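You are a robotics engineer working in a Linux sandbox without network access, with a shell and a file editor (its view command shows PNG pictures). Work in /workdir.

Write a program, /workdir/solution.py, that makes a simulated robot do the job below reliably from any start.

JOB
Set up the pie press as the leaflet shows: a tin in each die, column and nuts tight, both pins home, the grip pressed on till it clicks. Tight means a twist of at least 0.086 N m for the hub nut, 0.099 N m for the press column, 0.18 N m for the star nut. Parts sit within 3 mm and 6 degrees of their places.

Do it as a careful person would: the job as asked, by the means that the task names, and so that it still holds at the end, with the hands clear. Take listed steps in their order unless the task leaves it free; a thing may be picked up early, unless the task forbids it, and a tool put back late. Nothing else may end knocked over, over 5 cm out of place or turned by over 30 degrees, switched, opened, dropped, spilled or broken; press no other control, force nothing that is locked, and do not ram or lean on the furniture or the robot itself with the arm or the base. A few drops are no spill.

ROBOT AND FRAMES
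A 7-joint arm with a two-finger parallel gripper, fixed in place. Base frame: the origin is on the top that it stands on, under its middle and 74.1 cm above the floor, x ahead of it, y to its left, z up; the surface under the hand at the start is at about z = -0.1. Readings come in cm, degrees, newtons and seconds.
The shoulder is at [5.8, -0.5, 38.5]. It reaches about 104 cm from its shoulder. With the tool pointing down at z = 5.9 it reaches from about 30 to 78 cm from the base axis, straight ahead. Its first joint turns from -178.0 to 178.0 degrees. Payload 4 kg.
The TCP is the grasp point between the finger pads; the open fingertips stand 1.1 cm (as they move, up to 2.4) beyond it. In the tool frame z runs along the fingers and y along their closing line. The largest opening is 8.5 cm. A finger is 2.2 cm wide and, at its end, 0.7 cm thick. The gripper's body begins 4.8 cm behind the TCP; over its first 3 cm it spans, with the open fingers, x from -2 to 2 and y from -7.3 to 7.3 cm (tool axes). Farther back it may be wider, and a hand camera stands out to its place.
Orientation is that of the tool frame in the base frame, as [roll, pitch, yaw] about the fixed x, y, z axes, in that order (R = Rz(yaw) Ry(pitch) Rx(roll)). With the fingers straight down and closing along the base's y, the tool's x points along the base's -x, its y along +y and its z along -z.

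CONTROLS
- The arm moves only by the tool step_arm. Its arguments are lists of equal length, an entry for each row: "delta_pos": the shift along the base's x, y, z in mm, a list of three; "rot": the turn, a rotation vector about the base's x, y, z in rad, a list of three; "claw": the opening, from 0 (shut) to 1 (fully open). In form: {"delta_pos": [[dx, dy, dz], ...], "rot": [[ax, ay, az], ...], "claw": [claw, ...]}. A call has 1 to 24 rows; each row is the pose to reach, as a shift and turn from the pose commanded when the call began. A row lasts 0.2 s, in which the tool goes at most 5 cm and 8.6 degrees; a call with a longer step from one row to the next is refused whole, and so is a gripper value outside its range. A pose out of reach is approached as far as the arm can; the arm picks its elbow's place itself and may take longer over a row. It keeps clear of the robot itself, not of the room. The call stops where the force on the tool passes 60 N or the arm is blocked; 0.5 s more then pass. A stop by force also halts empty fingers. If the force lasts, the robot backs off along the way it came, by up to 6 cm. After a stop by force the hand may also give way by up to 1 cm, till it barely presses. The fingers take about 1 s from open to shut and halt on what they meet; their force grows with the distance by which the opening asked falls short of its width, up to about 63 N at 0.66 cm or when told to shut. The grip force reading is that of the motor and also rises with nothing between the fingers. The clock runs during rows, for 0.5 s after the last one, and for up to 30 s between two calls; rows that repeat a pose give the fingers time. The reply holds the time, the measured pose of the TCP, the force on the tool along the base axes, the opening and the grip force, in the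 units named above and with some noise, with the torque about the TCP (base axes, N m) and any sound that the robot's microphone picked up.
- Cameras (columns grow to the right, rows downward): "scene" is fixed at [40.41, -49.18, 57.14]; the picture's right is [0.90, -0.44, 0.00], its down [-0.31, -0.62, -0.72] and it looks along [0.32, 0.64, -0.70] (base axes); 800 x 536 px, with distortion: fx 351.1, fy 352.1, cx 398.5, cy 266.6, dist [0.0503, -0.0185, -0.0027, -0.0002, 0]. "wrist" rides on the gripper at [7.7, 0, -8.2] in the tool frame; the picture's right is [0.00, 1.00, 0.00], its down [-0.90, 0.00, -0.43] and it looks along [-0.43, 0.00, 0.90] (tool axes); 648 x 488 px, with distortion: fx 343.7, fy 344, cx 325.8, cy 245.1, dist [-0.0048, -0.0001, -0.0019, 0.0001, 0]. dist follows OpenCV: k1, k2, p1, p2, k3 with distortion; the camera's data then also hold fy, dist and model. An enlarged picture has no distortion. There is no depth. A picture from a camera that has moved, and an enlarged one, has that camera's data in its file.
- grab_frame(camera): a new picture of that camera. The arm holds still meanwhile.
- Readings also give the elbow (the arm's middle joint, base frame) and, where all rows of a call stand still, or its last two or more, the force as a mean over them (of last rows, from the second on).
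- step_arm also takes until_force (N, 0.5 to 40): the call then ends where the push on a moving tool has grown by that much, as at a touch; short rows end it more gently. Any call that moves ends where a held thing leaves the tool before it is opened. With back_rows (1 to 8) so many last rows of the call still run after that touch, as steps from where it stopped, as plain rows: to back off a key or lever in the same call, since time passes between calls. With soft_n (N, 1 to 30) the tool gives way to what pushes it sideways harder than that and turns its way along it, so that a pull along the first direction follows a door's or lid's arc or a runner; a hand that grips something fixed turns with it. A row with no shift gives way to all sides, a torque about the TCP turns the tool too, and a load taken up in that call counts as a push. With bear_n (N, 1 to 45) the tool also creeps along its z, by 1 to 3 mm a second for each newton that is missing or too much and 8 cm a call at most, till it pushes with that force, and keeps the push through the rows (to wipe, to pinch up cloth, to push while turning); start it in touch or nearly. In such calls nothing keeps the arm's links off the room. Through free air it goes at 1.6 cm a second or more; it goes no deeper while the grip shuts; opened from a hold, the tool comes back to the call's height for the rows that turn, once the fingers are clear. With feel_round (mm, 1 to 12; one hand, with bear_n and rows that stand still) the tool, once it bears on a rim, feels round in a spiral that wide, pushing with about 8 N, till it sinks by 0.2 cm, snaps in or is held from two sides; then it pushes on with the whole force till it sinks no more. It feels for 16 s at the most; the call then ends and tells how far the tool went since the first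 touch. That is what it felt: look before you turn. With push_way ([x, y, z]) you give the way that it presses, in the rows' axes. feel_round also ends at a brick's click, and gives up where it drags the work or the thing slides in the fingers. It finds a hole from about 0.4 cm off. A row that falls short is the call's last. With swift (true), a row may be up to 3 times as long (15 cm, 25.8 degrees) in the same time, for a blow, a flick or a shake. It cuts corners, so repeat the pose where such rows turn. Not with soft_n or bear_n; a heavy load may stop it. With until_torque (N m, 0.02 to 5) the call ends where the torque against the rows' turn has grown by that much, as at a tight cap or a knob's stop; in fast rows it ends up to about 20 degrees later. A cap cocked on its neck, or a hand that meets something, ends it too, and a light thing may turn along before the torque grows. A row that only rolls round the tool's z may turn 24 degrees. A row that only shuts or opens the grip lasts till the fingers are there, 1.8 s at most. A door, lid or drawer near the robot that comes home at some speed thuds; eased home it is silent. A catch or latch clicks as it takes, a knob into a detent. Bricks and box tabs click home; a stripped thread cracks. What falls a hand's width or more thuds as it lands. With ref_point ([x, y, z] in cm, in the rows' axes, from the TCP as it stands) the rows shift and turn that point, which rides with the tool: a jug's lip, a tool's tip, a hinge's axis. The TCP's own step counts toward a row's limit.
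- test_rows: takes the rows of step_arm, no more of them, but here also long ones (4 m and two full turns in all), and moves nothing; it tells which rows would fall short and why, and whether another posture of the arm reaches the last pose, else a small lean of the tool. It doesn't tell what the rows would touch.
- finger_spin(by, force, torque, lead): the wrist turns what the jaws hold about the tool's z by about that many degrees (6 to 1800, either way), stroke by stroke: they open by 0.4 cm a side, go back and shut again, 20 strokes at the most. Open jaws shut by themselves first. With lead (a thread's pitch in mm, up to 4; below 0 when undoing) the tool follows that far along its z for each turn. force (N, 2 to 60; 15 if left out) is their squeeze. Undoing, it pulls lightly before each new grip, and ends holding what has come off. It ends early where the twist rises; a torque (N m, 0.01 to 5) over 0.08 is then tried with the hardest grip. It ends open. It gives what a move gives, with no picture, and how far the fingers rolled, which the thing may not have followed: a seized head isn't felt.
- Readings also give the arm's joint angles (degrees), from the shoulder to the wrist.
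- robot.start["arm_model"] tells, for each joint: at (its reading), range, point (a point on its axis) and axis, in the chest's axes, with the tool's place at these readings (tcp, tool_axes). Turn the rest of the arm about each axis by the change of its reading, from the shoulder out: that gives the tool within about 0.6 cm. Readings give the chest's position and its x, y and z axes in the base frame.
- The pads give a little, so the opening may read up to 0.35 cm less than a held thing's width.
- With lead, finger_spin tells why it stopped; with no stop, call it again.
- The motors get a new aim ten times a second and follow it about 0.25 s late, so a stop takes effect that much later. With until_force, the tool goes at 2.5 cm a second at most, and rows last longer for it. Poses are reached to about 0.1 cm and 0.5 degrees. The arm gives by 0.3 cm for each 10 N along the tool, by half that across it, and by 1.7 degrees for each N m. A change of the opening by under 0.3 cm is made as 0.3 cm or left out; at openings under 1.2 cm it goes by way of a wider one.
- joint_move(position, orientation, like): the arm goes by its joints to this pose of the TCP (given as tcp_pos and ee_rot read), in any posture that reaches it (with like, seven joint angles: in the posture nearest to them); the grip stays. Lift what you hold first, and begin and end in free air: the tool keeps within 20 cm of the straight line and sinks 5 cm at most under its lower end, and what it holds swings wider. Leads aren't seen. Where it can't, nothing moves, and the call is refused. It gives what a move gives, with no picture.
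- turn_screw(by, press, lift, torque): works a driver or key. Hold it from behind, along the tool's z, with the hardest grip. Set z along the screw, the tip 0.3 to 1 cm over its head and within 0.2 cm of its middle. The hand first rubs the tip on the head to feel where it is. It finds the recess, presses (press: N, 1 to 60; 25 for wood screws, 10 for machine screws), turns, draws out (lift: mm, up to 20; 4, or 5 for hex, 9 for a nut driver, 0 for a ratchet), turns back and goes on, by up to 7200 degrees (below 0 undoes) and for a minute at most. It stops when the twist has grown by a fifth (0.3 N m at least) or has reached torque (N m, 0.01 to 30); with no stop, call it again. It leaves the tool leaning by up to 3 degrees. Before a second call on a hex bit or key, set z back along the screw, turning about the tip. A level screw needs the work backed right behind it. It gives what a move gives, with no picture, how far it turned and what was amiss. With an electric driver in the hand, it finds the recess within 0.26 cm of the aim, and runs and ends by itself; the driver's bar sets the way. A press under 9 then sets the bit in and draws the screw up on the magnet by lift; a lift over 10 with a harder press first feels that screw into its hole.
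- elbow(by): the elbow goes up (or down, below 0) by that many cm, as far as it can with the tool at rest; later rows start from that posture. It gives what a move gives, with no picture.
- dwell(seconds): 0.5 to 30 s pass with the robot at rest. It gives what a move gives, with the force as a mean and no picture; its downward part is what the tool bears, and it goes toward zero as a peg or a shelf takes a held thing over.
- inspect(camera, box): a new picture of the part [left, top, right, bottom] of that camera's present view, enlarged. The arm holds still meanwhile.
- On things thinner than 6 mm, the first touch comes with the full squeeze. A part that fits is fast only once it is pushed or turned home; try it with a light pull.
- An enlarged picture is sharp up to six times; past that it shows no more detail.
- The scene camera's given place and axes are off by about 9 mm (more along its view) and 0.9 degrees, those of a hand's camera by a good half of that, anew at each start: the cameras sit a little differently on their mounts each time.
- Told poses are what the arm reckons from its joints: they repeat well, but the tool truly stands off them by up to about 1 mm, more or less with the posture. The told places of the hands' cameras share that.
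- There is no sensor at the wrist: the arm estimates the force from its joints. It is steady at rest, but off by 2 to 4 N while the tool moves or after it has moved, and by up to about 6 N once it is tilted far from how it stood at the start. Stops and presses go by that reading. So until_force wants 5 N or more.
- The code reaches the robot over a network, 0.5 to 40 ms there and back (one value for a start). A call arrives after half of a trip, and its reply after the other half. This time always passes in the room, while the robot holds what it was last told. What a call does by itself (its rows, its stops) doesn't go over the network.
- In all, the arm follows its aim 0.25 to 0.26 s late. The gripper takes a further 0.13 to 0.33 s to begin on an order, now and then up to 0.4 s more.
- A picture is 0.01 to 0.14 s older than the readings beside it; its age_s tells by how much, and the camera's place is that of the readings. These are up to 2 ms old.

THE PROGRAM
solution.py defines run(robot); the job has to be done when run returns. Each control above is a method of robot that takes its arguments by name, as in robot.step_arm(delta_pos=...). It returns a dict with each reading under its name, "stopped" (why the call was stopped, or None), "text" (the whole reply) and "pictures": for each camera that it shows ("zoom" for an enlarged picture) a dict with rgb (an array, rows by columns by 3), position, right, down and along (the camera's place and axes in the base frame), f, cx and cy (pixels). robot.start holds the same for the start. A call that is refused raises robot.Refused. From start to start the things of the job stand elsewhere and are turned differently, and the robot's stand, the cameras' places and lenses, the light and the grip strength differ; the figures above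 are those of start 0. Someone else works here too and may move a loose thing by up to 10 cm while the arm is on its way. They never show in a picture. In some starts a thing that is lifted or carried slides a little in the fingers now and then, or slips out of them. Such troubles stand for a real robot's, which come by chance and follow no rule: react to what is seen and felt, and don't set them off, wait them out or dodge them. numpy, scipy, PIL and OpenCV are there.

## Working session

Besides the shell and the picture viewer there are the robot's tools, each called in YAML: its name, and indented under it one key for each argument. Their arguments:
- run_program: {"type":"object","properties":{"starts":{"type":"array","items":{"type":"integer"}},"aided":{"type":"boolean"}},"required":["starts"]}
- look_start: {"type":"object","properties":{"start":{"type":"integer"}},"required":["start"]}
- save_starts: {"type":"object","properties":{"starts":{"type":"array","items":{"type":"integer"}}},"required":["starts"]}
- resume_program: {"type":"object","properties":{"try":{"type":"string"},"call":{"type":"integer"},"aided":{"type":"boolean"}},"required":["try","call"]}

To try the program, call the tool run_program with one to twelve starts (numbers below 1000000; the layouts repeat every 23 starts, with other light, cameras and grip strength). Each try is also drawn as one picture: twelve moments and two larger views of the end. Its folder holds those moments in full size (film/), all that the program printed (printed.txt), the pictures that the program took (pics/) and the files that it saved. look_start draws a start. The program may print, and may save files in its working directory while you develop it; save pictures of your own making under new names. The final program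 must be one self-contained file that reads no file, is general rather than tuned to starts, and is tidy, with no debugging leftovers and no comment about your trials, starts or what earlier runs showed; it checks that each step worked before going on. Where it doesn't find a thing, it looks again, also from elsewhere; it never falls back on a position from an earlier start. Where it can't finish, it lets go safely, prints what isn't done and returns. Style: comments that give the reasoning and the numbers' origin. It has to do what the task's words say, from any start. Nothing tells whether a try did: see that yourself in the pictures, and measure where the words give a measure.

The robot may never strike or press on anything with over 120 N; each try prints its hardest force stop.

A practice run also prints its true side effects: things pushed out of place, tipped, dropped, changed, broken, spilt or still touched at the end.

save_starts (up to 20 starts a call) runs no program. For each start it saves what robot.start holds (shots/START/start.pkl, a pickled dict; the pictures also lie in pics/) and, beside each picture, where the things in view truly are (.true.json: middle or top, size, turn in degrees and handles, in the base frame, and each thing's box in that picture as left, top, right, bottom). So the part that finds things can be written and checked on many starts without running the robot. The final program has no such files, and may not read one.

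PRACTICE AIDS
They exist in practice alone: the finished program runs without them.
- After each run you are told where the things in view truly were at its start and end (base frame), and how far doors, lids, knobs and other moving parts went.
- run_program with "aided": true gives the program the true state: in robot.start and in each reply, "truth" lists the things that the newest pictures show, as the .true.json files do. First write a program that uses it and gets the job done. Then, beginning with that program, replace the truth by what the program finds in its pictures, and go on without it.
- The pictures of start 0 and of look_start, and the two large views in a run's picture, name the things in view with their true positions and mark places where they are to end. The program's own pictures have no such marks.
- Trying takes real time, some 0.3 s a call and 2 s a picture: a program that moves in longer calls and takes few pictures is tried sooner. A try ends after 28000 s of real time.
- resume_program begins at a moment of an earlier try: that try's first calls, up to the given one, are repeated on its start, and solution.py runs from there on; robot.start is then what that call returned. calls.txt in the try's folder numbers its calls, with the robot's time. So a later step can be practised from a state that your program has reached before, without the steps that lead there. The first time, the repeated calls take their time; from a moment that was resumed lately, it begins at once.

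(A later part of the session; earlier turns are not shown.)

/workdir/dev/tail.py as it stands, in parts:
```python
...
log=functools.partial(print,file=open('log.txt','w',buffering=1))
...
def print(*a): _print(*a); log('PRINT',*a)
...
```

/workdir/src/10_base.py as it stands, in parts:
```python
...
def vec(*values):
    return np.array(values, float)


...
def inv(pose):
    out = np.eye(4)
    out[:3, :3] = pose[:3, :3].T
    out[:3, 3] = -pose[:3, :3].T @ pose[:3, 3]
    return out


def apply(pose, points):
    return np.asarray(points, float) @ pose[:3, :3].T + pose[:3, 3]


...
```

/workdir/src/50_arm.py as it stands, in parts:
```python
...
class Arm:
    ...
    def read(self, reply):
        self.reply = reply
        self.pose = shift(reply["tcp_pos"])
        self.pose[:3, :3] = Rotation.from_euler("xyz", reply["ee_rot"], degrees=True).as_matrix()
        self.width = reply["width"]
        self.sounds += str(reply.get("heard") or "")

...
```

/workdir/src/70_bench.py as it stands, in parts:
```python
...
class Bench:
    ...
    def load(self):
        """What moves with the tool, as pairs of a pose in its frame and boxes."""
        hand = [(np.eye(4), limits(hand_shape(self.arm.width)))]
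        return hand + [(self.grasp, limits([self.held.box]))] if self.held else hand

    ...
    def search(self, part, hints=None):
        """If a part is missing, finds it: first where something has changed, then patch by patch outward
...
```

run_program:
  starts: [136,137,138,139,140,141,142,143,144,145,146,147]
  aided: true

```text
start 136: the program ran to its end; ended at 2597 s after 1122 calls; force stops 0; side effects: none; picture: runs/030_start136/film.png
truly, at the start (base frame, cm): thrust washer middle [74.5, -15.7, 2.0], turned 138.0 degrees; turntable middle [84.9, -27.2, 3.6], turned 138.0 degrees; index pin middle [63.0, 17.0, 3.4], turned 138.0 degrees; pie die middle [101.9, -18.3, 2.4], turned 138.0 degrees; pie tin middle [44.5, 34.6, 2.2], turned 138.0 degrees; pie die middle [95.2, -12.2, 2.4], turned 138.0 degrees; pie tin middle [51.2, 28.5, 2.2], turned 138.0 degrees; pie die middle [88.6, -6.2, 2.4], turned 138.0 degrees; pie tin middle [57.8, 22.5, 2.2], turned 138.0 degrees; pie die middle [79.5, -8.7, 2.4], turned 138.0 degrees; pie tin middle [38.8, 28.3, 2.2], turned 138.0 degrees; column sleeve middle [39.5, 6.0, 4.1], turned 138.0 degrees; press punch middle [33.1, 22.0, 5.9], turned 138.0 degrees; press head middle [36.3, 13.7, 4.3], turned 138.0 degrees; press lever middle [52.4, 8.4, 2.6], turned 138.0 degrees; pivot pin middle [46.6, 22.5, 2.7], turned 28.0 degrees
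truly, at the end (base frame, cm): turntable middle [64.6, -1.3, 4.9], turned 137.0 degrees; index pin middle [64.3, 5.7, 3.8], turned 103.0 degrees; pie die middle [60.7, 2.4, 4.6], turned 136.0 degrees; pie tin middle [68.3, 2.7, 5.5], turned 109.0 degrees; pie die middle [68.3, 2.7, 4.6], turned 51.0 degrees; pie tin middle [68.7, -5.0, 5.5], turned 83.0 degrees; pie die middle [68.7, -5.0, 4.6], turned 107.0 degrees; pie tin middle [61.1, -5.3, 5.5], turned 101.0 degrees; pie die middle [61.0, -5.3, 4.6], turned 50.0 degrees; pie tin middle [60.8, 2.2, 5.5], turned 137.0 degrees; column sleeve middle [56.6, -10.0, 6.7], turned -80.0 degrees; press punch middle [61.2, -5.5, 9.4], turned -20.0 degrees; press head middle [58.8, -7.8, 13.0], turned 135.0 degrees; press lever middle [61.4, -5.3, 15.0], turned 134.0 degrees; pivot pin middle [48.3, 16.9, 3.2], turned -15.0 degrees; hub nut middle [64.6, -1.3, 7.6], turned 171.0 degrees
Setback at the column: the column is not in the fingers.
Setback at the sleeve: the sleeve is not in the fingers.
Setback at the washer: the washer is not in the fingers.
Setback at the washer: the washer is not in the fingers.
Setback at the washer: the washer is not in the fingers.
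Setback at the turntable: the turntable is not in the fingers.
Setback at the hub nut: the hub nut is not in the fingers.
Setback at the index pin: the index pin is not in the fingers.
Setback at the die 1: the die 1 is not in the fingers.
Setback at the die 2: the die 2 is not in the fingers.
Setback at the die 3: the die 3 is not in the fingers.
Setback at the punch: the punch is not in the fingers.
Setback at the punch: the hand did not arrive (stopped in row 13: the arm was blocked (forearm on something outside); the commanded pose is now the measured one).
Setback at the head: the head is not in the fingers.
Setback at the lever: the lever is not in the fingers.
Setback at the star nut: the star nut is not in the fingers.
Setback at the pivot pin: the pivot pin is not in the fingers.
Setback at the pivot pin: the hand did not arrive (stopped in row 21: the arm was blocked (forearm on something outside); the commanded pose is now the measured one).
Setback at the pivot pin: the hand did not arrive (stopped in row 21: the arm was blocked (forearm on something outside); the commanded pose is now the measured one).
Setback at the pivot pin: the hand did not arrive (stopped in row 21: the arm was blocked (forearm on something outside); the commanded pose is now the measured one).
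Setback at the pivot pin: the hand did not arrive (stopped in row 21: the arm was blocked (forearm on something outside); the commanded pose is now the measured one).
Setback at the pivot pin: the hand did not arrive (stopped in row 3: the arm was blocked (forearm on something outside); the commanded pose is now the measured one).
Stopped: the hand did not arrive (stopped in row 21: the arm was blocked (forearm on something outside); the commanded pose is now the measured one). Not fitted: pivot pin, grip.

start 137: the program ran to its end; ended at 1732 s after 743 calls; force stops 0; side effects: none; picture: runs/030_start137/film.png
truly, at the start (base frame, cm): thrust washer middle [70.2, -20.2, 1.7], turned 134.0 degrees; turntable middle [80.0, -32.3, 3.3], turned 134.0 degrees; index pin middle [60.6, 13.1, 3.0], turned 134.0 degrees; pie die middle [97.4, -24.4, 2.1], turned 134.0 degrees; pie tin middle [43.1, 31.6, 1.8], turned 134.0 degrees; pie die middle [91.1, -18.0, 2.1], turned 134.0 degrees; pie tin middle [49.4, 25.2, 1.8], turned 134.0 degrees; pie die middle [84.8, -11.5, 2.1], turned 134.0 degrees; pie tin middle [55.7, 18.8, 1.8], turned 134.0 degrees; pie die middle [75.6, -13.6, 2.1], turned 134.0 degrees; pie tin middle [37.0, 25.7, 1.8], turned 134.0 degrees; column sleeve middle [36.5, 3.4, 3.8], turned 134.0 degrees; press punch middle [31.0, 19.7, 5.6], turned 134.0 degrees; press head middle [33.7, 11.2, 3.9], turned 134.0 degrees; press lever middle [49.5, 5.0, 2.2], turned 134.0 degrees; pivot pin middle [44.5, 19.5, 2.3], turned 25.0 degrees
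truly, at the end (base frame, cm): turntable middle [61.1, -5.3, 4.6], turned 134.0 degrees; index pin middle [61.2, 1.7, 3.5], turned 131.0 degrees; pie die middle [57.4, -1.5, 4.3], turned 135.0 degrees; pie tin middle [65.0, -1.4, 5.2], turned 118.0 degrees; pie die middle [65.0, -1.5, 4.3], turned 74.0 degrees; pie tin middle [65.0, -9.1, 5.2], turned 81.0 degrees; pie die middle [64.9, -9.2, 4.3], turned 96.0 degrees; pie tin middle [57.2, -9.0, 5.2], turned 92.0 degrees; pie die middle [57.3, -9.0, 4.3], turned 83.0 degrees; pie tin middle [57.4, -1.5, 5.2], turned 75.0 degrees; column sleeve middle [52.8, -13.6, 6.4], turned 115.0 degrees; press punch middle [57.2, -9.1, 9.1], turned 82.0 degrees; press head middle [54.9, -11.4, 12.7], turned 134.0 degrees; press lever middle [41.3, 27.7, 1.2], turned -130.0 degrees; pivot pin middle [44.5, 19.4, 2.3], turned 46.0 degrees; hub nut middle [61.2, -5.3, 7.3], turned 154.0 degrees
Setback at the punch: the punch is not in the fingers.
Setback at the head: the head is not in the fingers.
Setback at the lever: the lever is not in the fingers.
Setback at the lever: the hand did not arrive (stopped in row 3: the arm was blocked (forearm on something outside); the commanded pose is now the measured one).
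Setback at the lever: the hand did not arrive (stopped in row 18: the arm was blocked (forearm on something outside); the commanded pose is now the measured one).
Setback at the lever: the hand did not arrive (stopped in row 18: the arm was blocked (forearm on something outside); the commanded pose is now the measured one).
Setback at the lever: the hand did not arrive (stopped in row 18: the arm was blocked (forearm on something outside); the commanded pose is now the measured one).
Setback at the lever: the hand did not arrive (stopped in row 18: the arm was blocked (forearm on something outside); the commanded pose is now the measured one).
Stopped: the hand did not arrive (stopped in row 18: the arm was blocked (forearm on something outside); the commanded pose is now the measured one). Not fitted: lever, star nut, pivot pin, grip.

start 138: the program ran to its end; ended at 802 s after 372 calls; force stops 0; side effects: none; picture: runs/030_start138/film.png
truly, at the start (base frame, cm): thrust washer middle [70.9, -26.1, 2.3], turned 130.0 degrees; turntable middle [79.7, -38.9, 3.9], turned 130.0 degrees; index pin middle [63.8, 7.9, 3.7], turned 130.0 degrees; pie die middle [97.7, -32.2, 2.7], turned 130.0 degrees; pie tin middle [47.7, 27.7, 2.5], turned 130.0 degrees; pie die middle [91.9, -25.4, 2.7], turned 130.0 degrees; pie tin middle [53.5, 20.8, 2.5], turned 130.0 degrees; pie die middle [86.1, -18.5, 2.7], turned 130.0 degrees; pie tin middle [59.4, 13.9, 2.5], turned 130.0 degrees; pie die middle [76.7, -19.8, 2.7], turned 130.0 degrees; pie tin middle [41.2, 22.2, 2.5], turned 130.0 degrees; column sleeve middle [39.0, 0.0, 4.5], turned 130.0 degrees; press punch middle [34.8, 16.7, 6.2], turned 130.0 degrees; press head middle [36.9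, 8.0, 4.6], turned 130.0 degrees; press lever middle [52.2, 0.6, 2.9], turned 130.0 degrees; pivot pin middle [48.3, 15.4, 3.0], turned 20.0 degrees
truly, at the end (base frame, cm): thrust washer middle [68.2, -21.4, 1.5], turned 136.0 degrees; turntable middle [79.7, -38.9, 3.9], turned 130.0 degrees; index pin middle [63.8, 7.9, 3.7], turned 130.0 degrees; pie die middle [97.7, -32.2, 2.7], turned 130.0 degrees; pie tin middle [47.7, 27.7, 2.5], turned 130.0 degrees; pie die middle [91.9, -25.4, 2.7], turned 130.0 degrees; pie tin middle [53.5, 20.8, 2.5], turned 130.0 degrees; pie die middle [86.1, -18.5, 2.7], turned 130.0 degrees; pie tin middle [59.4, 13.9, 2.5], turned 130.0 degrees; pie die middle [76.7, -19.8, 2.7], turned 130.0 degrees; pie tin middle [41.2, 22.2, 2.5], turned 130.0 degrees; column sleeve middle [53.9, -18.1, 7.1], turned 125.0 degrees; press punch middle [34.8, 16.7, 6.2], turned 130.0 degrees; press head middle [36.9, 8.0, 4.6], turned 130.0 degrees; press lever middle [52.2, 0.6, 2.9], turned 130.0 degrees; pivot pin middle [48.2, 15.4, 3.0], turned 41.0 degrees
Setback at the column: the column is not in the fingers.
Setback at the column: the fingers met something on the way to the column.
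Setback at the column: the fingers met something on the way to the column.
Setback at the column: the fingers met something on the way to the column.
Setback at the sleeve: the sleeve is not in the fingers.
Setback at the washer: the washer is not in the fingers.
Setback at the washer: the washer is not in the fingers.
Setback at the washer: the fingers can't get at the washer.
Setback at the washer: the fingers can't get at the washer.
Setback at the washer: the fingers can't get at the washer.
Setback at the washer: the fingers can't get at the washer.
Stopped: the fingers can't get at the washer. Not fitted: washer, turntable, hub nut, index pin, die 1, die 2, die 3, die 4, tin 1, tin 2, tin 3, tin 4, punch, head, lever, star nut, pivot pin, grip.

start 139: the program ran to its end; ended at 2818 s after 1203 calls; force stops 0; side effects: none; picture: runs/030_start139/film.png
truly, at the start (base frame, cm): thrust washer middle [73.1, -12.1, 1.6], turned 142.0 degrees; turntable middle [84.4, -22.8, 3.2], turned 142.0 degrees; index pin middle [59.2, 19.7, 3.0], turned 142.0 degrees; pie die middle [100.6, -12.6, 2.0], turned 142.0 degrees; pie tin middle [39.5, 35.9, 1.8], turned 142.0 degrees; pie die middle [93.5, -7.1, 2.0], turned 142.0 degrees; pie tin middle [46.6, 30.3, 1.8], turned 142.0 degrees; pie die middle [86.4, -1.5, 2.0], turned 142.0 degrees; pie tin middle [53.6, 24.8, 1.8], turned 142.0 degrees; pie die middle [77.5, -4.7, 2.0], turned 142.0 degrees; pie tin middle [34.2, 29.2, 1.8], turned 142.0 degrees; column sleeve middle [36.6, 7.0, 3.7], turned 142.0 degrees; press punch middle [29.0, 22.5, 5.5], turned 142.0 degrees; press head middle [32.8, 14.4, 3.9], turned 142.0 degrees; press lever middle [49.3, 10.3, 2.2], turned 142.0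 degrees; pivot pin middle [42.5, 24.0, 2.3], turned 32.0 degrees
truly, at the end (base frame, cm): turntable middle [62.1, 1.5, 4.5], turned 141.0 degrees; index pin middle [61.4, 8.5, 3.5], turned 142.0 degrees; pie die middle [58.0, 4.9, 4.2], turned 142.0 degrees; pie tin middle [65.5, 5.7, 5.2], turned 114.0 degrees; pie die middle [65.6, 5.7, 4.2], turned 82.0 degrees; pie tin middle [66.4, -1.8, 5.1], turned 92.0 degrees; pie die middle [66.4, -1.8, 4.2], turned 104.0 degrees; pie tin middle [58.8, -2.8, 5.1], turned 174.0 degrees; pie die middle [58.8, -2.7, 4.1], turned 81.0 degrees; pie tin middle [57.9, 5.0, 5.1], turned 82.0 degrees; column sleeve middle [54.9, -7.7, 6.3], turned 126.0 degrees; press punch middle [58.9, -2.8, 9.0], turned -94.0 degrees; press head middle [56.8, -5.4, 12.6], turned 141.0 degrees; press lever middle [59.1, -2.6, 14.5], turned -39.0 degrees; pivot pin middle [56.6, -5.0, 14.7], turned 52.0 degrees; hub nut middle [62.2, 1.6, 7.2], turned 165.0 degrees
Setback at the tin 1: the tin 1 is not in the fingers.
Setback at the punch: the punch is not in the fingers.
Setback at the punch: the hand did not arrive ().
Setback at the punch: the fingers met something on the way to the punch.
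Setback at the head: the head is not in the fingers.
Setback at the lever: the lever is not in the fingers.
Setback at the lever: the lever does not show in the fingers.
Setback at the lever: the lever does not show in the fingers.
Setback at the lever: the hand did not arrive (stopped in row 24: the arm was blocked (forearm on something outside); the commanded pose is now the measured one).
Setback at the lever: the lever's hole is not in line with the head's.
Setback at the star nut: the star nut is not in the fingers.
Setback at the pivot pin: the pivot pin is not in the fingers.
Setback at the grip: the grip is not in the fingers.
The pie press is set up.

start 140: the program ran to its end; ended at 1602 s after 665 calls; force stops 0; side effects: none; picture: runs/030_start140/film.png
truly, at the start (base frame, cm): thrust washer middle [74.5, -13.3, 2.0], turned 140.0 degrees; turntable middle [85.4, -24.3, 3.6], turned 140.0 degrees; index pin middle [61.6, 18.9, 3.3], turned 140.0 degrees; pie die middle [102.0, -14.7, 2.4], turned 140.0 degrees; pie tin middle [42.3, 35.6, 2.1], turned 140.0 degrees; pie die middle [95.0, -8.9, 2.4], turned 140.0 degrees; pie tin middle [49.2, 29.8, 2.1], turned 140.0 degrees; pie die middle [88.1, -3.2, 2.4], turned 140.0 degrees; pie tin middle [56.1, 24.1, 2.1], turned 140.0 degrees; pie die middle [79.2, -6.1, 2.4], turned 140.0 degrees; pie tin middle [36.9, 29.1, 2.1], turned 140.0 degrees; column sleeve middle [38.6, 6.9, 4.1], turned 140.0 degrees; press punch middle [31.4, 22.5, 5.8], turned 140.0 degrees; press head middle [35.1, 14.4, 4.2], turned 140.0 degrees; press lever middle [51.4, 9.8, 2.5], turned 140.0 degrees; pivot pin middle [45.0, 23.6, 2.6], turned 30.0 degrees
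truly, at the end (base frame, cm): turntable middle [64.0, 0.6, 4.9], turned 140.0 degrees; index pin middle [63.4, 7.6, 3.8], turned 140.0 degrees; pie die middle [59.9, 4.1, 4.5], turned 139.0 degrees; pie tin middle [67.6, 4.8, 5.5], turned 112.0 degrees; pie die middle [67.5, 4.8, 4.6], turned 80.0 degrees; pie tin middle [68.2, -2.7, 5.5], turned 88.0 degrees; pie die middle [68.2, -2.8, 4.6], turned 100.0 degrees; pie tin middle [60.5, -3.5, 5.5], turned 102.0 degrees; pie die middle [60.6, -3.5, 4.5], turned 61.0 degrees; pie tin middle [59.9, 4.1, 5.5], turned 81.0 degrees; column sleeve middle [56.5, -8.4, 6.7], turned 121.0 degrees; press punch middle [60.6, -3.4, 9.4], turned -162.0 degrees; press head middle [58.4, -6.0, 13.0], turned 140.0 degrees; press lever middle [54.8, 5.3, 1.7], turned 139.0 degrees; pivot pin middle [44.9, 23.6, 2.6], turned 51.0 degrees; hub nut middle [64.0, 0.7, 7.6], turned 161.0 degrees
Setback at the punch: the punch is not in the fingers.
Setback at the head: the head is not in the fingers.
Setback at the lever: the lever is not in the fingers.
Setback at the lever: the fingers can't get at the lever.
Setback at the lever: the fingers can't get at the lever.
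Setback at the lever: the fingers can't get at the lever.
Setback at the lever: the fingers can't get at the lever.
Setback at the lever: the fingers can't get at the lever.
Stopped: the fingers can't get at the lever. Not fitted: lever, star nut, pivot pin, grip.

start 141: the program ran to its end; ended at 2625 s after 1116 calls; force stops 0; side effects: none; picture: runs/030_start141/film.png
truly, at the start (base frame, cm): thrust washer middle [69.5, -23.3, 1.5], turned 131.0 degrees; turntable middle [78.6, -35.9, 3.1], turned 131.0 degrees; index pin middle [61.9, 10.6, 2.8], turned 131.0 degrees; pie die middle [96.4, -29.0, 1.9], turned 131.0 degrees; pie tin middle [45.6, 30.1, 1.6], turned 131.0 degrees; pie die middle [90.5, -22.2, 1.9], turned 131.0 degrees; pie tin middle [51.5, 23.3, 1.6], turned 131.0 degrees; pie die middle [84.6, -15.5, 1.9], turned 131.0 degrees; pie tin middle [57.4, 16.6, 1.6], turned 131.0 degrees; pie die middle [75.3, -16.9, 1.9], turned 131.0 degrees; pie tin middle [39.2, 24.5, 1.6], turned 131.0 degrees; column sleeve middle [37.3, 2.4, 3.6], turned 131.0 degrees; press punch middle [32.7, 19.0, 5.3], turned 131.0 degrees; press head middle [35.0, 10.3, 3.7], turned 131.0 degrees; press lever middle [50.4, 3.2, 2.0], turned 131.0 degrees; pivot pin middle [46.3, 17.9, 2.1], turned 21.0 degrees
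truly, at the end (base frame, cm): turntable middle [61.4, -7.8, 4.3], turned 133.0 degrees; index pin middle [61.8, -0.8, 3.4], turned 133.0 degrees; pie die middle [57.8, -3.9, 4.1], turned 123.0 degrees; pie tin middle [65.4, -4.1, 5.0], turned 106.0 degrees; pie die middle [65.4, -4.2, 4.1], turned 63.0 degrees; pie tin middle [65.1, -11.8, 5.0], turned 78.0 degrees; pie die middle [65.1, -11.8, 4.0], turned 94.0 degrees; pie tin middle [57.6, -11.7, 5.0], turned 94.0 degrees; pie die middle [57.5, -11.6, 4.0], turned 72.0 degrees; pie tin middle [57.8, -3.9, 5.0], turned 70.0 degrees; column sleeve middle [52.4, -15.6, 6.2], turned 117.0 degrees; press punch middle [57.7, -11.9, 8.9], turned 96.0 degrees; press head middle [55.0, -13.8, 12.5], turned 125.0 degrees; press lever middle [58.1, -11.9, 14.4], turned 122.0 degrees; pivot pin middle [54.9, -13.4, 14.5], turned -125.0 degrees; hub nut middle [61.4, -7.8, 7.1], turned 152.0 degrees
Setback at the punch: the punch is not in the fingers.
Setback at the head: the head is not in the fingers.
Setback at the lever: the lever is not in the fingers.
Setback at the lever: the lever sits askew.
Setback at the star nut: the star nut is not in the fingers.
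Setback at the pivot pin: the pivot pin is not in the fingers.
Setback at the pivot pin: the head does not show in its place.
Setback at the pivot pin: the lever is out of its place.
Setback at the pivot pin: the head does not show in its place.
Setback at the pivot pin: the lever is out of its place.
Setback at the pivot pin: the head does not show in its place.
Stopped: the lever is out of its place. Not fitted: lever, pivot pin, grip.

start 142: the program ran to its end; ended at 1488 s after 550 calls; force stops 0; side effects: none; picture: runs/030_start142/film.png
truly, at the start (base frame, cm): thrust washer middle [74.6, -15.8, 2.3], turned 137.0 degrees; turntable middle [84.8, -27.5, 3.9], turned 137.0 degrees; index pin middle [63.6, 17.1, 3.6], turned 137.0 degrees; pie die middle [101.9, -18.8, 2.7], turned 137.0 degrees; pie tin middle [45.4, 34.9, 2.4], turned 137.0 degrees; pie die middle [95.3, -12.7, 2.7], turned 137.0 degrees; pie tin middle [51.9, 28.7, 2.4], turned 137.0 degrees; pie die middle [88.8, -6.5, 2.7], turned 137.0 degrees; pie tin middle [58.5, 22.6, 2.4], turned 137.0 degrees; pie die middle [79.6, -8.9, 2.7], turned 137.0 degrees; pie tin middle [39.5, 28.7, 2.4], turned 137.0 degrees; column sleeve middle [39.9, 6.4, 4.4], turned 137.0 degrees; press punch middle [33.7, 22.5, 6.2], turned 137.0 degrees; press head middle [36.8, 14.1, 4.5], turned 137.0 degrees; press lever middle [52.9, 8.6, 2.8], turned 137.0 degrees; pivot pin middle [47.3, 22.8, 2.9], turned 27.0 degrees
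truly, at the end (base frame, cm): turntable middle [64.9, -1.3, 5.2], turned 137.0 degrees; index pin middle [57.0, 13.0, 3.4], turned 59.0 degrees; pie die middle [101.9, -18.8, 2.7], turned 137.0 degrees; pie tin middle [45.4, 34.9, 2.4], turned 137.0 degrees; pie die middle [95.3, -12.7, 2.7], turned 137.0 degrees; pie tin middle [51.9, 28.7, 2.4], turned 137.0 degrees; pie die middle [88.8, -6.5, 2.7], turned 137.0 degrees; pie tin middle [58.5, 22.6, 2.4], turned 137.0 degrees; pie die middle [79.6, -8.9, 2.7], turned 137.0 degrees; pie tin middle [39.5, 28.7, 2.4], turned 137.0 degrees; column sleeve middle [56.8, -9.9, 7.0], turned 115.0 degrees; press punch middle [33.7, 22.5, 6.2], turned 137.0 degrees; press head middle [37.0, 14.3, 4.5], turned 137.0 degrees; press lever middle [52.9, 8.6, 2.8], turned 137.0 degrees; pivot pin middle [47.2, 22.7, 2.9], turned 47.0 degrees; hub nut middle [64.9, -1.3, 7.9], turned -141.0 degrees
Setback at the column: the column does not show in the fingers.
Setback at the sleeve: the sleeve is not in the fingers.
Setback at the washer: the washer is not in the fingers.
Setback at the turntable: the turntable is not in the fingers.
Setback at the hub nut: the hub nut is not in the fingers.
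Setback at the index pin: the index pin is not in the fingers.
Setback at the index pin: the fingers can't get at the index pin.
Setback at the index pin: the fingers can't get at the index pin.
Setback at the index pin: the fingers can't get at the index pin.
Setback at the index pin: the fingers can't get at the index pin.
Setback at the index pin: the fingers can't get at the index pin.
Stopped: the fingers can't get at the index pin. Not fitted: index pin, die 1, die 2, die 3, die 4, tin 1, tin 2, tin 3, tin 4, punch, head, lever, star nut, pivot pin, grip.

start 143: the program ran to its end; ended at 3192 s after 1275 calls; force stops 0; side effects: none; picture: runs/030_start143/film.png
truly, at the start (base frame, cm): thrust washer middle [74.2, -10.5, 1.7], turned 140.0 degrees; turntable middle [85.1, -21.6, 3.3], turned 140.0 degrees; index pin middle [61.3, 21.7, 3.1], turned 140.0 degrees; pie die middle [101.6, -11.9, 2.1], turned 140.0 degrees; pie tin middle [42.1, 38.4, 1.9], turned 140.0 degrees; pie die middle [94.7, -6.2, 2.1], turned 140.0 degrees; pie tin middle [49.0, 32.7, 1.9], turned 140.0 degrees; pie die middle [87.8, -0.4, 2.1], turned 140.0 degrees; pie tin middle [55.9, 26.9, 1.9], turned 140.0 degrees; pie die middle [78.8, -3.3, 2.1], turned 140.0 degrees; pie tin middle [36.6, 31.9, 1.9], turned 140.0 degrees; column sleeve middle [38.3, 9.7, 3.8], turned 140.0 degrees; press punch middle [31.2, 25.4, 5.6], turned 140.0 degrees; press head middle [34.8, 17.2, 4.0], turned 140.0 degrees; press lever middle [51.1, 12.6, 2.3], turned 140.0 degrees; pivot pin middle [44.7, 26.5, 2.4], turned 30.0 degrees
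truly, at the end (base frame, cm): turntable middle [63.7, 3.5, 4.6], turned 140.0 degrees; index pin middle [63.0, 10.5, 3.6], turned 157.0 degrees; pie die middle [59.6, 7.0, 4.3], turned 95.0 degrees; pie tin middle [67.1, 7.6, 5.3], turned 107.0 degrees; pie die middle [67.2, 7.6, 4.4], turned 27.0 degrees; pie tin middle [67.8, 0.0, 5.3], turned 83.0 degrees; pie die middle [67.8, 0.0, 4.3], turned 108.0 degrees; pie tin middle [60.2, -0.7, 5.2], turned 85.0 degrees; pie die middle [60.2, -0.6, 4.2], turned 61.0 degrees; pie tin middle [59.5, 6.9, 5.2], turned 82.0 degrees; column sleeve middle [56.0, -5.6, 6.5], turned 168.0 degrees; press punch middle [60.2, -0.7, 9.1], turned 114.0 degrees; press head middle [58.1, -3.3, 12.7], turned 140.0 degrees; press lever middle [52.4, 8.1, 1.3], turned -124.0 degrees; pivot pin middle [44.6, 26.4, 2.3], turned 51.0 degrees; hub nut middle [63.7, 3.5, 7.3], turned 151.0 degrees
Setback at the column: the column is not in the fingers.
Setback at the column: the column can't be taken as it lies.
Setback at the column: the column is not in the fingers.
Setback at the sleeve: the sleeve is not in the fingers.
Setback at the washer: the washer is not in the fingers.
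Setback at the turntable: the turntable is not in the fingers.
Setback at the hub nut: the hub nut is not in the fingers.
Setback at the index pin: the index pin is not in the fingers.
Setback at the die 2: the die 2 is not in the fingers.
Setback at the die 3: the die 3 is not in the fingers.
Setback at the die 4: the die 4 is not in the fingers.
Setback at the tin 3: the tin 3 is not in the fingers.
Setback at the punch: the punch is not in the fingers.
Setback at the head: the head is not in the fingers.
Setback at the lever: the lever is not in the fingers.
Setback at the lever: the lever is not in the fingers.
Setback at the lever: the lever is not in the fingers.
Setback at the lever: the lever is not in the fingers.
Setback at the lever: the lever is not in the fingers.
Setback at the lever: the lever is not in the fingers.
Stopped: the lever is not in the fingers. Not fitted: lever, star nut, pivot pin, grip.

start 144: the program ran to its end; ended at 512 s after 238 calls; force stops 0; side effects: none; picture: runs/030_start144/film.png
truly, at the start (base frame, cm): thrust washer middle [74.0, -13.5, 1.6], turned 141.0 degrees; turntable middle [85.1, -24.4, 3.2], turned 141.0 degrees; index pin middle [60.8, 18.6, 2.9], turned 141.0 degrees; pie die middle [101.5, -14.6, 2.0], turned 141.0 degrees; pie tin middle [41.4, 35.1, 1.7], turned 141.0 degrees; pie die middle [94.6, -8.9, 2.0], turned 141.0 degrees; pie tin middle [48.4, 29.4, 1.7], turned 141.0 degrees; pie die middle [87.6, -3.2, 2.0], turned 141.0 degrees; pie tin middle [55.4, 23.7, 1.7], turned 141.0 degrees; pie die middle [78.6, -6.3, 2.0], turned 141.0 degrees; pie tin middle [36.0, 28.5, 1.7], turned 141.0 degrees; column sleeve middle [37.9, 6.3, 3.7], turned 141.0 degrees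; press punch middle [30.7, 21.9, 5.4], turned 141.0 degrees; press head middle [34.4, 13.8, 3.8], turned 141.0 degrees; press lever middle [50.7, 9.4, 2.1], turned 141.0 degrees; pivot pin middle [44.2, 23.2, 2.2], turned 31.0 degrees
truly, at the end (base frame, cm): thrust washer middle [65.0, -1.8, 2.6], turned 142.0 degrees; turntable middle [85.1, -24.4, 3.2], turned 141.0 degrees; index pin middle [60.8, 18.6, 2.9], turned 141.0 degrees; pie die middle [101.5, -14.6, 2.0], turned 141.0 degrees; pie tin middle [41.4, 35.1, 1.7], turned 141.0 degrees; pie die middle [94.6, -8.9, 2.0], turned 141.0 degrees; pie tin middle [48.4, 29.4, 1.7], turned 141.0 degrees; pie die middle [87.6, -3.2, 2.0], turned 141.0 degrees; pie tin middle [55.4, 23.7, 1.7], turned 141.0 degrees; pie die middle [78.6, -6.3, 2.0], turned 141.0 degrees; pie tin middle [36.0, 28.5, 1.7], turned 141.0 degrees; column sleeve middle [55.9, -8.7, 6.3], turned 116.0 degrees; press punch middle [30.7, 21.9, 5.4], turned 141.0 degrees; press head middle [34.4, 13.8, 3.8], turned 141.0 degrees; press lever middle [50.7, 9.4, 2.1], turned 141.0 degrees; pivot pin middle [44.1, 23.1, 2.2], turned 52.0 degrees
Setback at the column: the column is not in the fingers.
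Setback at the sleeve: the sleeve is not in the fingers.
Setback at the washer: the washer is not in the fingers.
Setback at the washer: the fingers can't get at the washer.
Setback at the washer: the fingers can't get at the washer.
Setback at the washer: the fingers can't get at the washer.
Setback at the washer: the fingers can't get at the washer.
Setback at the washer: the fingers can't get at the washer.
Stopped: the fingers can't get at the washer. Not fitted: washer, turntable, hub nut, index pin, die 1, die 2, die 3, die 4, tin 1, tin 2, tin 3, tin 4, punch, head, lever, star nut, pivot pin, grip.

start 145: the program ran to its end; ended at 2183 s after 973 calls; force stops 0; side effects: none; picture: runs/030_start145/film.png
truly, at the start (base frame, cm): thrust washer middle [69.4, -24.5, 2.3], turned 131.0 degrees; turntable middle [78.5, -37.1, 3.9], turned 131.0 degrees; index pin middle [61.6, 9.3, 3.6], turned 131.0 degrees; pie die middle [96.3, -30.1, 2.7], turned 131.0 degrees; pie tin middle [45.1, 28.7, 2.4], turned 131.0 degrees; pie die middle [90.4, -23.3, 2.7], turned 131.0 degrees; pie tin middle [51.0, 22.0, 2.4], turned 131.0 degrees; pie die middle [84.4, -16.6, 2.7], turned 131.0 degrees; pie tin middle [57.0, 15.2, 2.4], turned 131.0 degrees; pie die middle [75.1, -18.1, 2.7], turned 131.0 degrees; pie tin middle [38.7, 23.1, 2.4], turned 131.0 degrees; column sleeve middle [37.0, 0.9, 4.4], turned 131.0 degrees; press punch middle [32.3, 17.5, 6.1], turned 131.0 degrees; press head middle [34.7, 8.9, 4.5], turned 131.0 degrees; press lever middle [50.1, 1.8, 2.8], turned 131.0 degrees; pivot pin middle [45.9, 16.5, 2.9], turned 22.0 degrees
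truly, at the end (base frame, cm): turntable middle [61.1, -9.1, 5.1], turned 131.0 degrees; index pin middle [61.6, -2.1, 4.1], turned -108.0 degrees; pie die middle [57.6, -5.1, 4.9], turned 127.0 degrees; pie tin middle [65.7, -6.1, 6.6], turned 63.0 degrees; pie die middle [65.3, -5.6, 4.9], turned 27.0 degrees; pie tin middle [64.7, -13.2, 5.8], turned 76.0 degrees; pie die middle [64.8, -13.2, 4.8], turned 91.0 degrees; pie tin middle [57.1, -12.7, 5.8], turned 86.0 degrees; pie die middle [57.1, -12.6, 4.8], turned 68.0 degrees; pie tin middle [57.6, -5.2, 5.8], turned 72.0 degrees; column sleeve middle [52.3, -16.9, 7.0], turned -44.0 degrees; press punch middle [57.1, -12.8, 9.7], turned 101.0 degrees; press head middle [54.6, -14.9, 13.3], turned 130.0 degrees; press lever middle [67.4, 1.7, 1.8], turned 11.0 degrees; pivot pin middle [45.8, 16.4, 2.9], turned 43.0 degrees; hub nut middle [61.1, -9.1, 7.9], turned -153.0 degrees
Setback at the column: the column is not in the fingers.
Setback at the sleeve: the sleeve is not in the fingers.
Setback at the washer: the washer is not in the fingers.
Setback at the turntable: the turntable is not in the fingers.
Setback at the hub nut: the hub nut is not in the fingers.
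Setback at the index pin: the index pin is not in the fingers.
Setback at the index pin: the index pin sits askew.
Setback at the die 2: the die 2 is not in the fingers.
Setback at the die 3: the die 3 is not in the fingers.
Setback at the die 4: the die 4 is not in the fingers.
Setback at the tin 1: the tin 1 is not in the fingers.
Setback at the punch: the punch is not in the fingers.
Setback at the head: the head is not in the fingers.
Setback at the lever: the lever is not in the fingers.
Setback at the lever: the tin 3 is out of its place.
Setback at the tin 3: the tin 3 is caught on all sides.
Setback at the tin 3: the tin 3 is caught on all sides.
Setback at the tin 3: the tin 3 is caught on all sides.
Setback at the tin 3: the tin 3 is caught on all sides.
Setback at the tin 3: the tin 3 is caught on all sides.
Setback at the tin 3: the tin 3 is caught on all sides.
Stopped: the tin 3 is caught on all sides. Not fitted: tin 3, lever, star nut, pivot pin, grip.

start 146: the program ran to its end; ended at 2858 s after 1141 calls; force stops 0; side effects: none; picture: runs/030_start146/film.png
truly, at the start (base frame, cm): thrust washer middle [71.5, -17.6, 2.3], turned 136.0 degrees; turntable middle [81.7, -29.4, 3.9], turned 136.0 degrees; index pin middle [60.8, 15.4, 3.6], turned 136.0 degrees; pie die middle [98.8, -20.9, 2.7], turned 136.0 degrees; pie tin middle [42.7, 33.4, 2.4], turned 136.0 degrees; pie die middle [92.3, -14.6, 2.7], turned 136.0 degrees; pie tin middle [49.2, 27.1, 2.4], turned 136.0 degrees; pie die middle [85.8, -8.4, 2.7], turned 136.0 degrees; pie tin middle [55.7, 20.9, 2.4], turned 136.0 degrees; pie die middle [76.6, -10.8, 2.7], turned 136.0 degrees; pie tin middle [36.8, 27.2, 2.4], turned 136.0 degrees; column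 sleeve middle [37.0, 4.9, 4.4], turned 136.0 degrees; press punch middle [31.0, 21.1, 6.2], turned 136.0 degrees; press head middle [34.0, 12.7, 4.5], turned 136.0 degrees; press lever middle [50.0, 7.0, 2.8], turned 136.0 degrees; pivot pin middle [44.5, 21.2, 2.9], turned 26.0 degrees
truly, at the end (base frame, cm): turntable middle [62.0, -3.0, 5.2], turned 135.0 degrees; index pin middle [61.9, 4.0, 4.2], turned 56.0 degrees; pie die middle [58.1, 0.8, 4.9], turned 133.0 degrees; pie tin middle [65.8, 0.8, 5.8], turned 93.0 degrees; pie die middle [65.8, 0.9, 4.9], turned 67.0 degrees; pie tin middle [65.9, -6.9, 5.8], turned 87.0 degrees; pie die middle [65.8, -6.7, 4.9], turned 117.0 degrees; pie tin middle [58.2, -6.9, 5.8], turned 93.0 degrees; pie die middle [58.2, -6.8, 4.9], turned 24.0 degrees; pie tin middle [58.0, 0.8, 5.8], turned 75.0 degrees; column sleeve middle [53.8, -11.5, 7.0], turned 83.0 degrees; press punch middle [58.2, -6.9, 9.7], turned 18.0 degrees; press head middle [55.9, -9.3, 13.3], turned 136.0 degrees; press lever middle [55.7, 19.2, 5.5], turned -131.0 degrees; pivot pin middle [44.5, 21.2, 2.9], turned 47.0 degrees; hub nut middle [61.9, -3.0, 7.9], turned -155.0 degrees
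Setback at the column: the column is not in the fingers.
Setback at the sleeve: the sleeve is not in the fingers.
Setback at the washer: the washer is not in the fingers.
Setback at the turntable: the turntable is not in the fingers.
Setback at the turntable: the turntable is not in the fingers.
Setback at the hub nut: the hub nut is not in the fingers.
Setback at the index pin: the index pin is not in the fingers.
Setback at the die 1: the die 1 is not in the fingers.
Setback at the die 2: the die 2 is not in the fingers.
Setback at the tin 3: the tin 3 is not in the fingers.
Setback at the punch: the punch is not in the fingers.
Setback at the head: the head is not in the fingers.
Setback at the lever: the lever is not in the fingers.
Setback at the lever: the lever can't be taken as it lies.
Setback at the lever: the hand did not arrive (stopped in row 22: the arm was blocked (forearm on something outside); the commanded pose is now the measured one).
Setback at the lever: the hand did not arrive (stopped in row 22: the arm was blocked (forearm on something outside); the commanded pose is now the measured one).
Setback at the lever: the hand did not arrive (stopped in row 3: the arm was blocked (upper arm on something outside); the commanded pose is now the measured one).
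Setback at the lever: the hand did not arrive (stopped in row 22: the arm was blocked (forearm on something outside); the commanded pose is now the measured one).
Stopped: the hand did not arrive (stopped in row 22: the arm was blocked (upper arm on something outside); the commanded pose is now the measured one). Not fitted: lever, star nut, pivot pin, grip.

start 147: the program ran to its end; ended at 1995 s after 736 calls; force stops 0; side effects: pp index on the floor; picture: runs/030_start147/film.png
truly, at the start (base frame, cm): thrust washer middle [71.6, -15.8, 2.3], turned 138.0 degrees; turntable middle [82.1, -27.3, 3.9], turned 138.0 degrees; index pin middle [60.0, 16.9, 3.7], turned 138.0 degrees; pie die middle [99.0, -18.3, 2.7], turned 138.0 degrees; pie tin middle [41.3, 34.3, 2.5], turned 138.0 degrees; pie die middle [92.3, -12.2, 2.7], turned 138.0 degrees; pie tin middle [48.0, 28.3, 2.5], turned 138.0 degrees; pie die middle [85.6, -6.2, 2.7], turned 138.0 degrees; pie tin middle [54.7, 22.2, 2.5], turned 138.0 degrees; pie die middle [76.6, -8.8, 2.7], turned 138.0 degrees; pie tin middle [35.7, 28.0, 2.5], turned 138.0 degrees; column sleeve middle [36.5, 5.7, 4.5], turned 138.0 degrees; press punch middle [30.0, 21.6, 6.2], turned 138.0 degrees; press head middle [33.3, 13.3, 4.6], turned 138.0 degrees; press lever middle [49.4, 8.1, 2.9], turned 138.0 degrees; pivot pin middle [43.5, 22.2, 3.0], turned 28.0 degrees
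truly, at the end (base frame, cm): turntable middle [61.7, -1.5, 5.2], turned 138.0 degrees; pie die middle [99.0, -18.3, 2.7], turned 138.0 degrees; pie tin middle [41.3, 34.3, 2.5], turned 138.0 degrees; pie die middle [92.3, -12.2, 2.7], turned 138.0 degrees; pie tin middle [48.0, 28.3, 2.5], turned 138.0 degrees; pie die middle [85.6, -6.2, 2.7], turned 138.0 degrees; pie tin middle [54.7, 22.2, 2.5], turned 138.0 degrees; pie die middle [76.4, -8.9, 2.7], turned 139.0 degrees; pie tin middle [35.7, 28.0, 2.5], turned 138.0 degrees; column sleeve middle [53.7, -10.2, 7.1], turned 44.0 degrees; press punch middle [30.0, 21.6, 6.2], turned 138.0 degrees; press head middle [33.3, 13.3, 4.6], turned 138.0 degrees; press lever middle [49.4, 8.1, 2.9], turned 138.0 degrees; pivot pin middle [51.4, 5.3, 2.2], turned -48.0 degrees; hub nut middle [61.6, -1.5, 8.0], turned -172.0 degrees; press column middle [53.7, -10.2, 10.5], turned 119.0 degrees
Setback at the column: the column is not in the fingers.
Setback at the sleeve: the sleeve is not in the fingers.
Setback at the washer: the washer is not in the fingers.
Setback at the washer: the washer is not in the fingers.
Setback at the turntable: the turntable is not in the fingers.
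Setback at the hub nut: the hub nut is not in the fingers.
Setback at the index pin: the index pin is not in the fingers.
Setback at the index pin: the pivot pin is not in the fingers.
Setback at the index pin: the fingers can't get at the index pin.
Setback at the index pin: the fingers can't get at the index pin.
Setback at the index pin: the fingers can't get at the index pin.
Setback at the index pin: the fingers can't get at the index pin.
Stopped: the fingers can't get at the index pin. Not fitted: index pin, die 1, die 2, die 3, die 4, tin 1, tin 2, tin 3, tin 4, punch, head, lever, star nut, pivot pin, grip.
```

```bash
cd /workdir && cp -r src old/src_030; cat > tmp/a4.py <<'E'
exec(open('/workdir/dev/lib.py').read()); import re
for d in sorted(glob.glob('/workdir/runs/030*')):
    B=pickle.load(open(d+'/state_survey.pkl','rb'))[0]; Lf=B['poses']['leaflet']; B=B['board']; seen=set()
    L=open(d+'/log.txt').read().split('\n'); cam=vec(*json.load(open(d+'/pics/000_scene.json'))['position'])
    for i,l in enumerate(L):
        if '!call' in l and 'outside' in l:
            j,e=re.findall(r'\[[-\d., ]+\]',l)[-2:]; key=tuple(np.int32(np.array(eval(j))/8))
            if key in seen: continue
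            seen.add(key); prev=[x for x in L[:i] if x.startswith(('take','SEARCH',' visit',' gripped','NOTE drag','LET'))][-1]
            print(d[-3:],l.split()[1],re.search(r'\((.*?) on',l)[1],np.int32(eval(j)),'elbow',np.int32(eval(e)),'inB',apply(inv(B),eval(e)).round(),'cam',cam.round(),'|',prev[:60])
E
python3 tmp/a4.py; cat tmp/fk.py | head -20
```

```text
136 796 forearm [ 90  68  52 105  -5  44  10] elbow [ 6 39 53] inB [70.  9. 51.] cam [40. 49. 57.] |  gripped 1.16 68.6 [-2.1, 3.7, 3.8] [82 71 30 83 -5 63 53]
136 1054 forearm [ 89  75  64 111 -53  33 -39] elbow [ 7 40 48] inB [71.  7. 46.] cam [40. 49. 57.] | take pivot pin hold 2 lean 43 twist -73 cost 13.8 load 0.66 
136 1067 forearm [ 89  74  63 111 -50  32 -43] elbow [ 7 40 49] inB [71.  8. 46.] cam [40. 49. 57.] | take pivot pin hold 2 lean 43 twist -73 cost 13.8 load 0.66 
136 1080 forearm [ 89  75  64 111 -51  33 -41] elbow [ 7 40 48] inB [71.  7. 46.] cam [40. 49. 57.] | take pivot pin hold 2 lean 43 twist -73 cost 13.8 load 0.66 
136 1107 forearm [ 90  77  65 110 -51  35 -48] elbow [ 6 41 46] inB [72.  8. 44.] cam [40. 49. 57.] | take pivot pin hold 2 lean 43 twist -73 cost 13.8 load 0.66 
136 1120 forearm [ 89  74  64 112 -52  32 -40] elbow [ 7 40 48] inB [71.  7. 46.] cam [40. 49. 57.] | take pivot pin hold 2 lean 43 twist -73 cost 13.8 load 0.66 
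137 601 forearm [ 89  86  66  96 -28  39 -54] elbow [ 7 42 40] inB [71.  5. 38.] cam [41. 49. 56.] |  gripped 1.41 30.4 [-0.6, -0.2, 0.0] [ 52  60  23  88 -24  5
137 628 forearm [ 89  83  69  96 -37  45 -34] elbow [ 7 41 42] inB [71.  5. 40.] cam [41. 49. 56.] |  gripped 1.41 31.7 [0.0, 0.2, -0.1] [ 58  63  33  88 -35  54
137 736 forearm [ 89  84  69  95 -37  45 -35] elbow [ 7 41 42] inB [71.  5. 40.] cam [41. 49. 56.] |  gripped 1.41 30.1 [-0.6, 0.3, 1.7] [ 58  63  33  89 -35  54
139 890 forearm [  93   78   56  140 -174   48  100] elbow [ 4 41 46] inB [70.  4. 44.] cam [40. 49. 72.] | take lever hold 1 lean 60 twist -33 cost 11.6 load 0.6 call 
146 1048 upper arm [-48 100 -60 129   0 -42 102] elbow [ 33 -31  31] inB [ 1. 40. 29.] cam [41. 49. 57.] |  gripped 1.41 65.6 [2.8, -3.0, 2.1] [ 35  75  41  63 -24  77
146 1073 forearm [ 91  91  79 106 -49  35 -39] elbow [ 5 42 37] inB [72.  6. 34.] cam [41. 49. 57.] | take lever hold 1 lean 71 twist -68 cost 11.2 load 0.72 call
146 1107 upper arm [ 91  91  80 107 -51  36 -37] elbow [ 5 42 36] inB [72.  6. 34.] cam [41. 49. 57.] | take lever hold 1 lean 71 twist -68 cost 11.2 load 0.72 call
exec(open('/workdir/dev/lib.py').read())
M=Fake(1).start['arm_model']
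def fk(q):
    T=np.eye(4)
    for a,b,p,ax in zip(q,M['at'],M['point'],M['axis']): T=T@turn_about(p,(a-b)*vec(*ax))
    P=shift(M['tcp']); P[:3,:3]=np.array(M['tool_axes']).T
    return shift(0,0,38.5)@T@P
if __name__=='__main__':
  for s,q in ((126,[-60.5, 33.3, 46.7, 119.6, -58.8, 85.4, 161.1]),(126,[-46.9, 60.5, 52.0, 57.3, -67.8, 98.1, -47.2]),(128,[-56.2, 33.1, 14.1, 113.2, -58.3, 43.3, -46.8]),(128,[-28.6, 54.9, 57.4, 97.9, -78.1, 72.9, -46.4]),(126,[23.1, -31.0, 99.2, 132.4, -9.2, 53.5, 112.3])):
    B=pickle.load(open(f'/workdir/runs/027_start{s}/state_survey.pkl','rb'))[0]['board']; P=fk(q); print(apply(inv(B)@P,[(0,0,0),(0,0,-31),(8,0,-8)]).ravel(),shoulder_to_wrist(P))
```

```bash
cd /workdir && cat > dev/l.sh <<'E'
#!/bin/bash
# l.sh RUN START FROM-PATTERN N [width]: compact log excerpt
d=$(ls -d /workdir/runs/$1*start$2); sed -n "/$3/,\$p" $d/log.txt | grep -v 'joint_move {}\|=== state\|^ plate 0.[0-9]* \[[^]]*\] $\|LET GO\|HINTS' | sed 's/  */ /g; s/\[ /[/g; s/\([ []-\?\)0\./\1./g' | cut -c1-${5:-150} | head -$4
E
chmod +x dev/l.sh; dev/l.sh 030 138 'drop washer' 16; echo; dev/l.sh 030 144 'drop washer' 8; echo; dev/l.sh 030 136 'drop washer' 34 | grep -v '^ [gx][0-9]'; echo;  dev/l.sh 030 140 'drop lever' 12| grep -v '^ [g][0-9]'; echo; dev/l.sh 030 142 'drop index' 12| grep -v '^ [g][0-9]'
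```

```text
NOTE injected drop washer row 4
PRINT Setback at the washer: the washer is not in the fingers.
 !moved 307 thrust washer [-11.7 2.42 -1.67] 0 137.0
SEARCH washer call 309 lost [-5.01 1.13 7.9 ] ax[-. .01 1. ]
 g73 [-16. 4. -.15] [.89 .59 .58 .57] [-11.48 2.48 -2.16] ax[-. -.01 1. ] T[-.22 -.06 .49] tilt 0 yaw 137.0 cpu 1
 x74 .69 T[-.03 -.01 -.11] tilt 0 yaw 137.0 snapped
 FOUND washer [-11.68 2.44 -1.56] ax[.07 . 1. ] T[-.02 -.02 -.11] tilt 0 yaw 137.0
take washer hold 1 lean 4 twist -29 cost 5.9 load .86 call 314
 s75 washer [.82] [. .02 -. -. . .84] T[-.04 -. -.11] tilt 0 yaw 137.0
PRINT Setback at the washer: the washer is not in the fingers.
 !moved 330 thrust washer [-11.68 3.06 -1.67] 0 136.0
SEARCH washer call 332 lost [-11.65 2.36 -1.57] ax[.07 . 1. ]
 g77 [-16. 4. -.45] [.89 .89 .73 .7 ] [-11.47 3.12 -2.2 ] ax[-.01 -.01 1. ] T[-.21 -.06 .53] tilt 0 yaw 136.0 cpu 1
 x78 .68 T[. .03 -. ] tilt 0 yaw 136.0 snapped
 FOUND washer [-11.68 3.04 -1.67] ax[. -.01 1. ] T[-. .02 -. ] tilt 0 yaw 136.0
NOTE drag washer [-11.68 3.04 -1.67] ax[. -.01 1. ] call 337

NOTE injected drop washer row 6
PRINT Setback at the washer: the washer is not in the fingers.
 !moved 181 thrust washer [-2.55 .68 .21] 0 142.0
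SEARCH washer call 183 lost [-1.7 .39 7.88] ax[. -. 1.]
 g32 [-15. 3. -1.25] [.5 .5 .48 .48] [-17.26 10.29 .59] ax[-.67 -.11 .73] T[14.71 -9.61 -.38] tilt 0 yaw 142.0 cpu 1
 x33 .27 T[14.54 -10.44 1.51] tilt 0 yaw 142.0 
 x34 .2 T[14.22 -8.1 -3.06] tilt 0 yaw 142.0 
 g35 [-2. . .5] [.84 .73 .72 .56] [-2.53 .65 .01] ax[.01 -.04 1. ] T[-.02 .03 .2 ] tilt 0 yaw 142.0 cpu 1

NOTE injected drop washer row 7
PRINT Setback at the washer: the washer is not in the fingers.
 !moved 186 thrust washer [-4.21 1.61 .15] 180 179.0
SEARCH washer call 188 lost [. -.03 7.98] ax[-.01 . 1. ]
 FOUND washer [-4.18 1.59 .12] ax[-. -. 1.] T[-.03 .02 .02] tilt 180 yaw 179.0
take washer hold 1 lean 0 twist -38 cost 5.6 load .82 call 201
 s38 washer [.74, .9] [-.02 .01 -. -. . 2.61] WIDE [.03 -.03 .11 -.16 -.09 .07] T[.01 .01 -.08] tilt 180 yaw 179.0
 gripped 4.0 24.3 [-1.3, -1.4, 2.4] [12 67 37 70 -42 55 -11]
 h39 washer [.85] [-.02 .02 . .01 -.14 . ] T[-.04 .02 -.07] tilt 180 yaw 179.0
 h40 washer [.76, .71, .61] [.02 .02 .01 . .05 . ] T[-.02 .01 -.08] tilt 180 yaw -110.0
 !moved 212 thrust washer [7.65 -2.34 .15] 180 -154.0
 offer41 [.02 .01 . ] [11 55 24 75 -25 54 46]
 !call 213 step_arm {'stopped': 'stopped in row 1: the held thing left the tool; the commanded pose is now the measured one'} [11.2, 55.6, 24.6, 75.5,
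PRINT Setback at the washer: the washer is not in the fingers.
SEARCH washer call 224 lost [-.03 -.02 7.46] ax[. -. 1.]
 FOUND washer [7.63 -2.34 .12] ax[. . 1.] T[.02 . .02] tilt 180 yaw -154.0
take washer hold 1 lean 0 twist 26 cost 5.1 load .76 call 235
 s47 washer [.74, .91] [-.02 -.05 . -. -. .11] WIDE [.03 .01 .12 . -.1 . ] T[.03 .03 -.1 ] tilt 180 yaw -154.0
 gripped 3.96 24.2 [-.4, -.6, 2.2] [20 59 25 85 -33 42 51]
 !call 242 step_arm {'stopped': 'stopped in row 5: the held thing left the tool; the commanded pose is now the measured one'} [20.6, 57.8, 26.4, 85.3,
PRINT Setback at the washer: the washer is not in the fingers.
SEARCH washer call 253 lost [7.6 -2.37 2.11] ax[. . 1.]

NOTE injected drop lever row 3
PRINT Setback at the lever: the lever is not in the fingers.
 !moved 556 press lever [10.12 2.29 -1.06] 90 137.0
SEARCH lever call 558 lost [7. 3.04 10.68] ax[-. . 1.]
 x120 .77 T[-.07 -. .01] tilt 90 yaw 137.0 
 FOUND lever [10.2 2.29 -1.08] ax[-.05 .01 1. ] T[-.07 -. .01] tilt 90 yaw 137.0
 visit tin 4
 s121 tin 4 [.87] [.05 -.02 . . . -. ] T[-.07 -. .01] tilt 0 yaw 81.0
 s122 head [.77] [-.02 -.01 -.01 -. -. .09] T[-. -.04 .08] tilt 0 yaw 140.0
 head at [.02 11.77 6.97 .03 -.08 -.11] board yaw 140.4
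NOTE drag lever [10.2 2.29 -1.08] ax[-.05 .01 1. ] call 568

NOTE injected drop index pin row 4
PRINT Setback at the index pin: the index pin is not in the fingers.
 !moved 422 index pin [15.6 -5.03 .31] 180 59.0
SEARCH index pin call 424 lost [4.93 -4.93 5.9 ] ax[. . 1.]
 x83 .45 T[.28 -3.94 .68] tilt 180 yaw 59.0 
 x84 .38 T[.09 -1.22 .38] tilt 180 yaw 59.0 
 x86 .33 T[1.92 7.65 1.04] tilt 180 yaw 59.0 
 x87 .25 T[2.53 8.01 -1.08] tilt 180 yaw 59.0 
 x89 .24 T[14.62 -4.25 -3.9 ] tilt 180 yaw 59.0 
```

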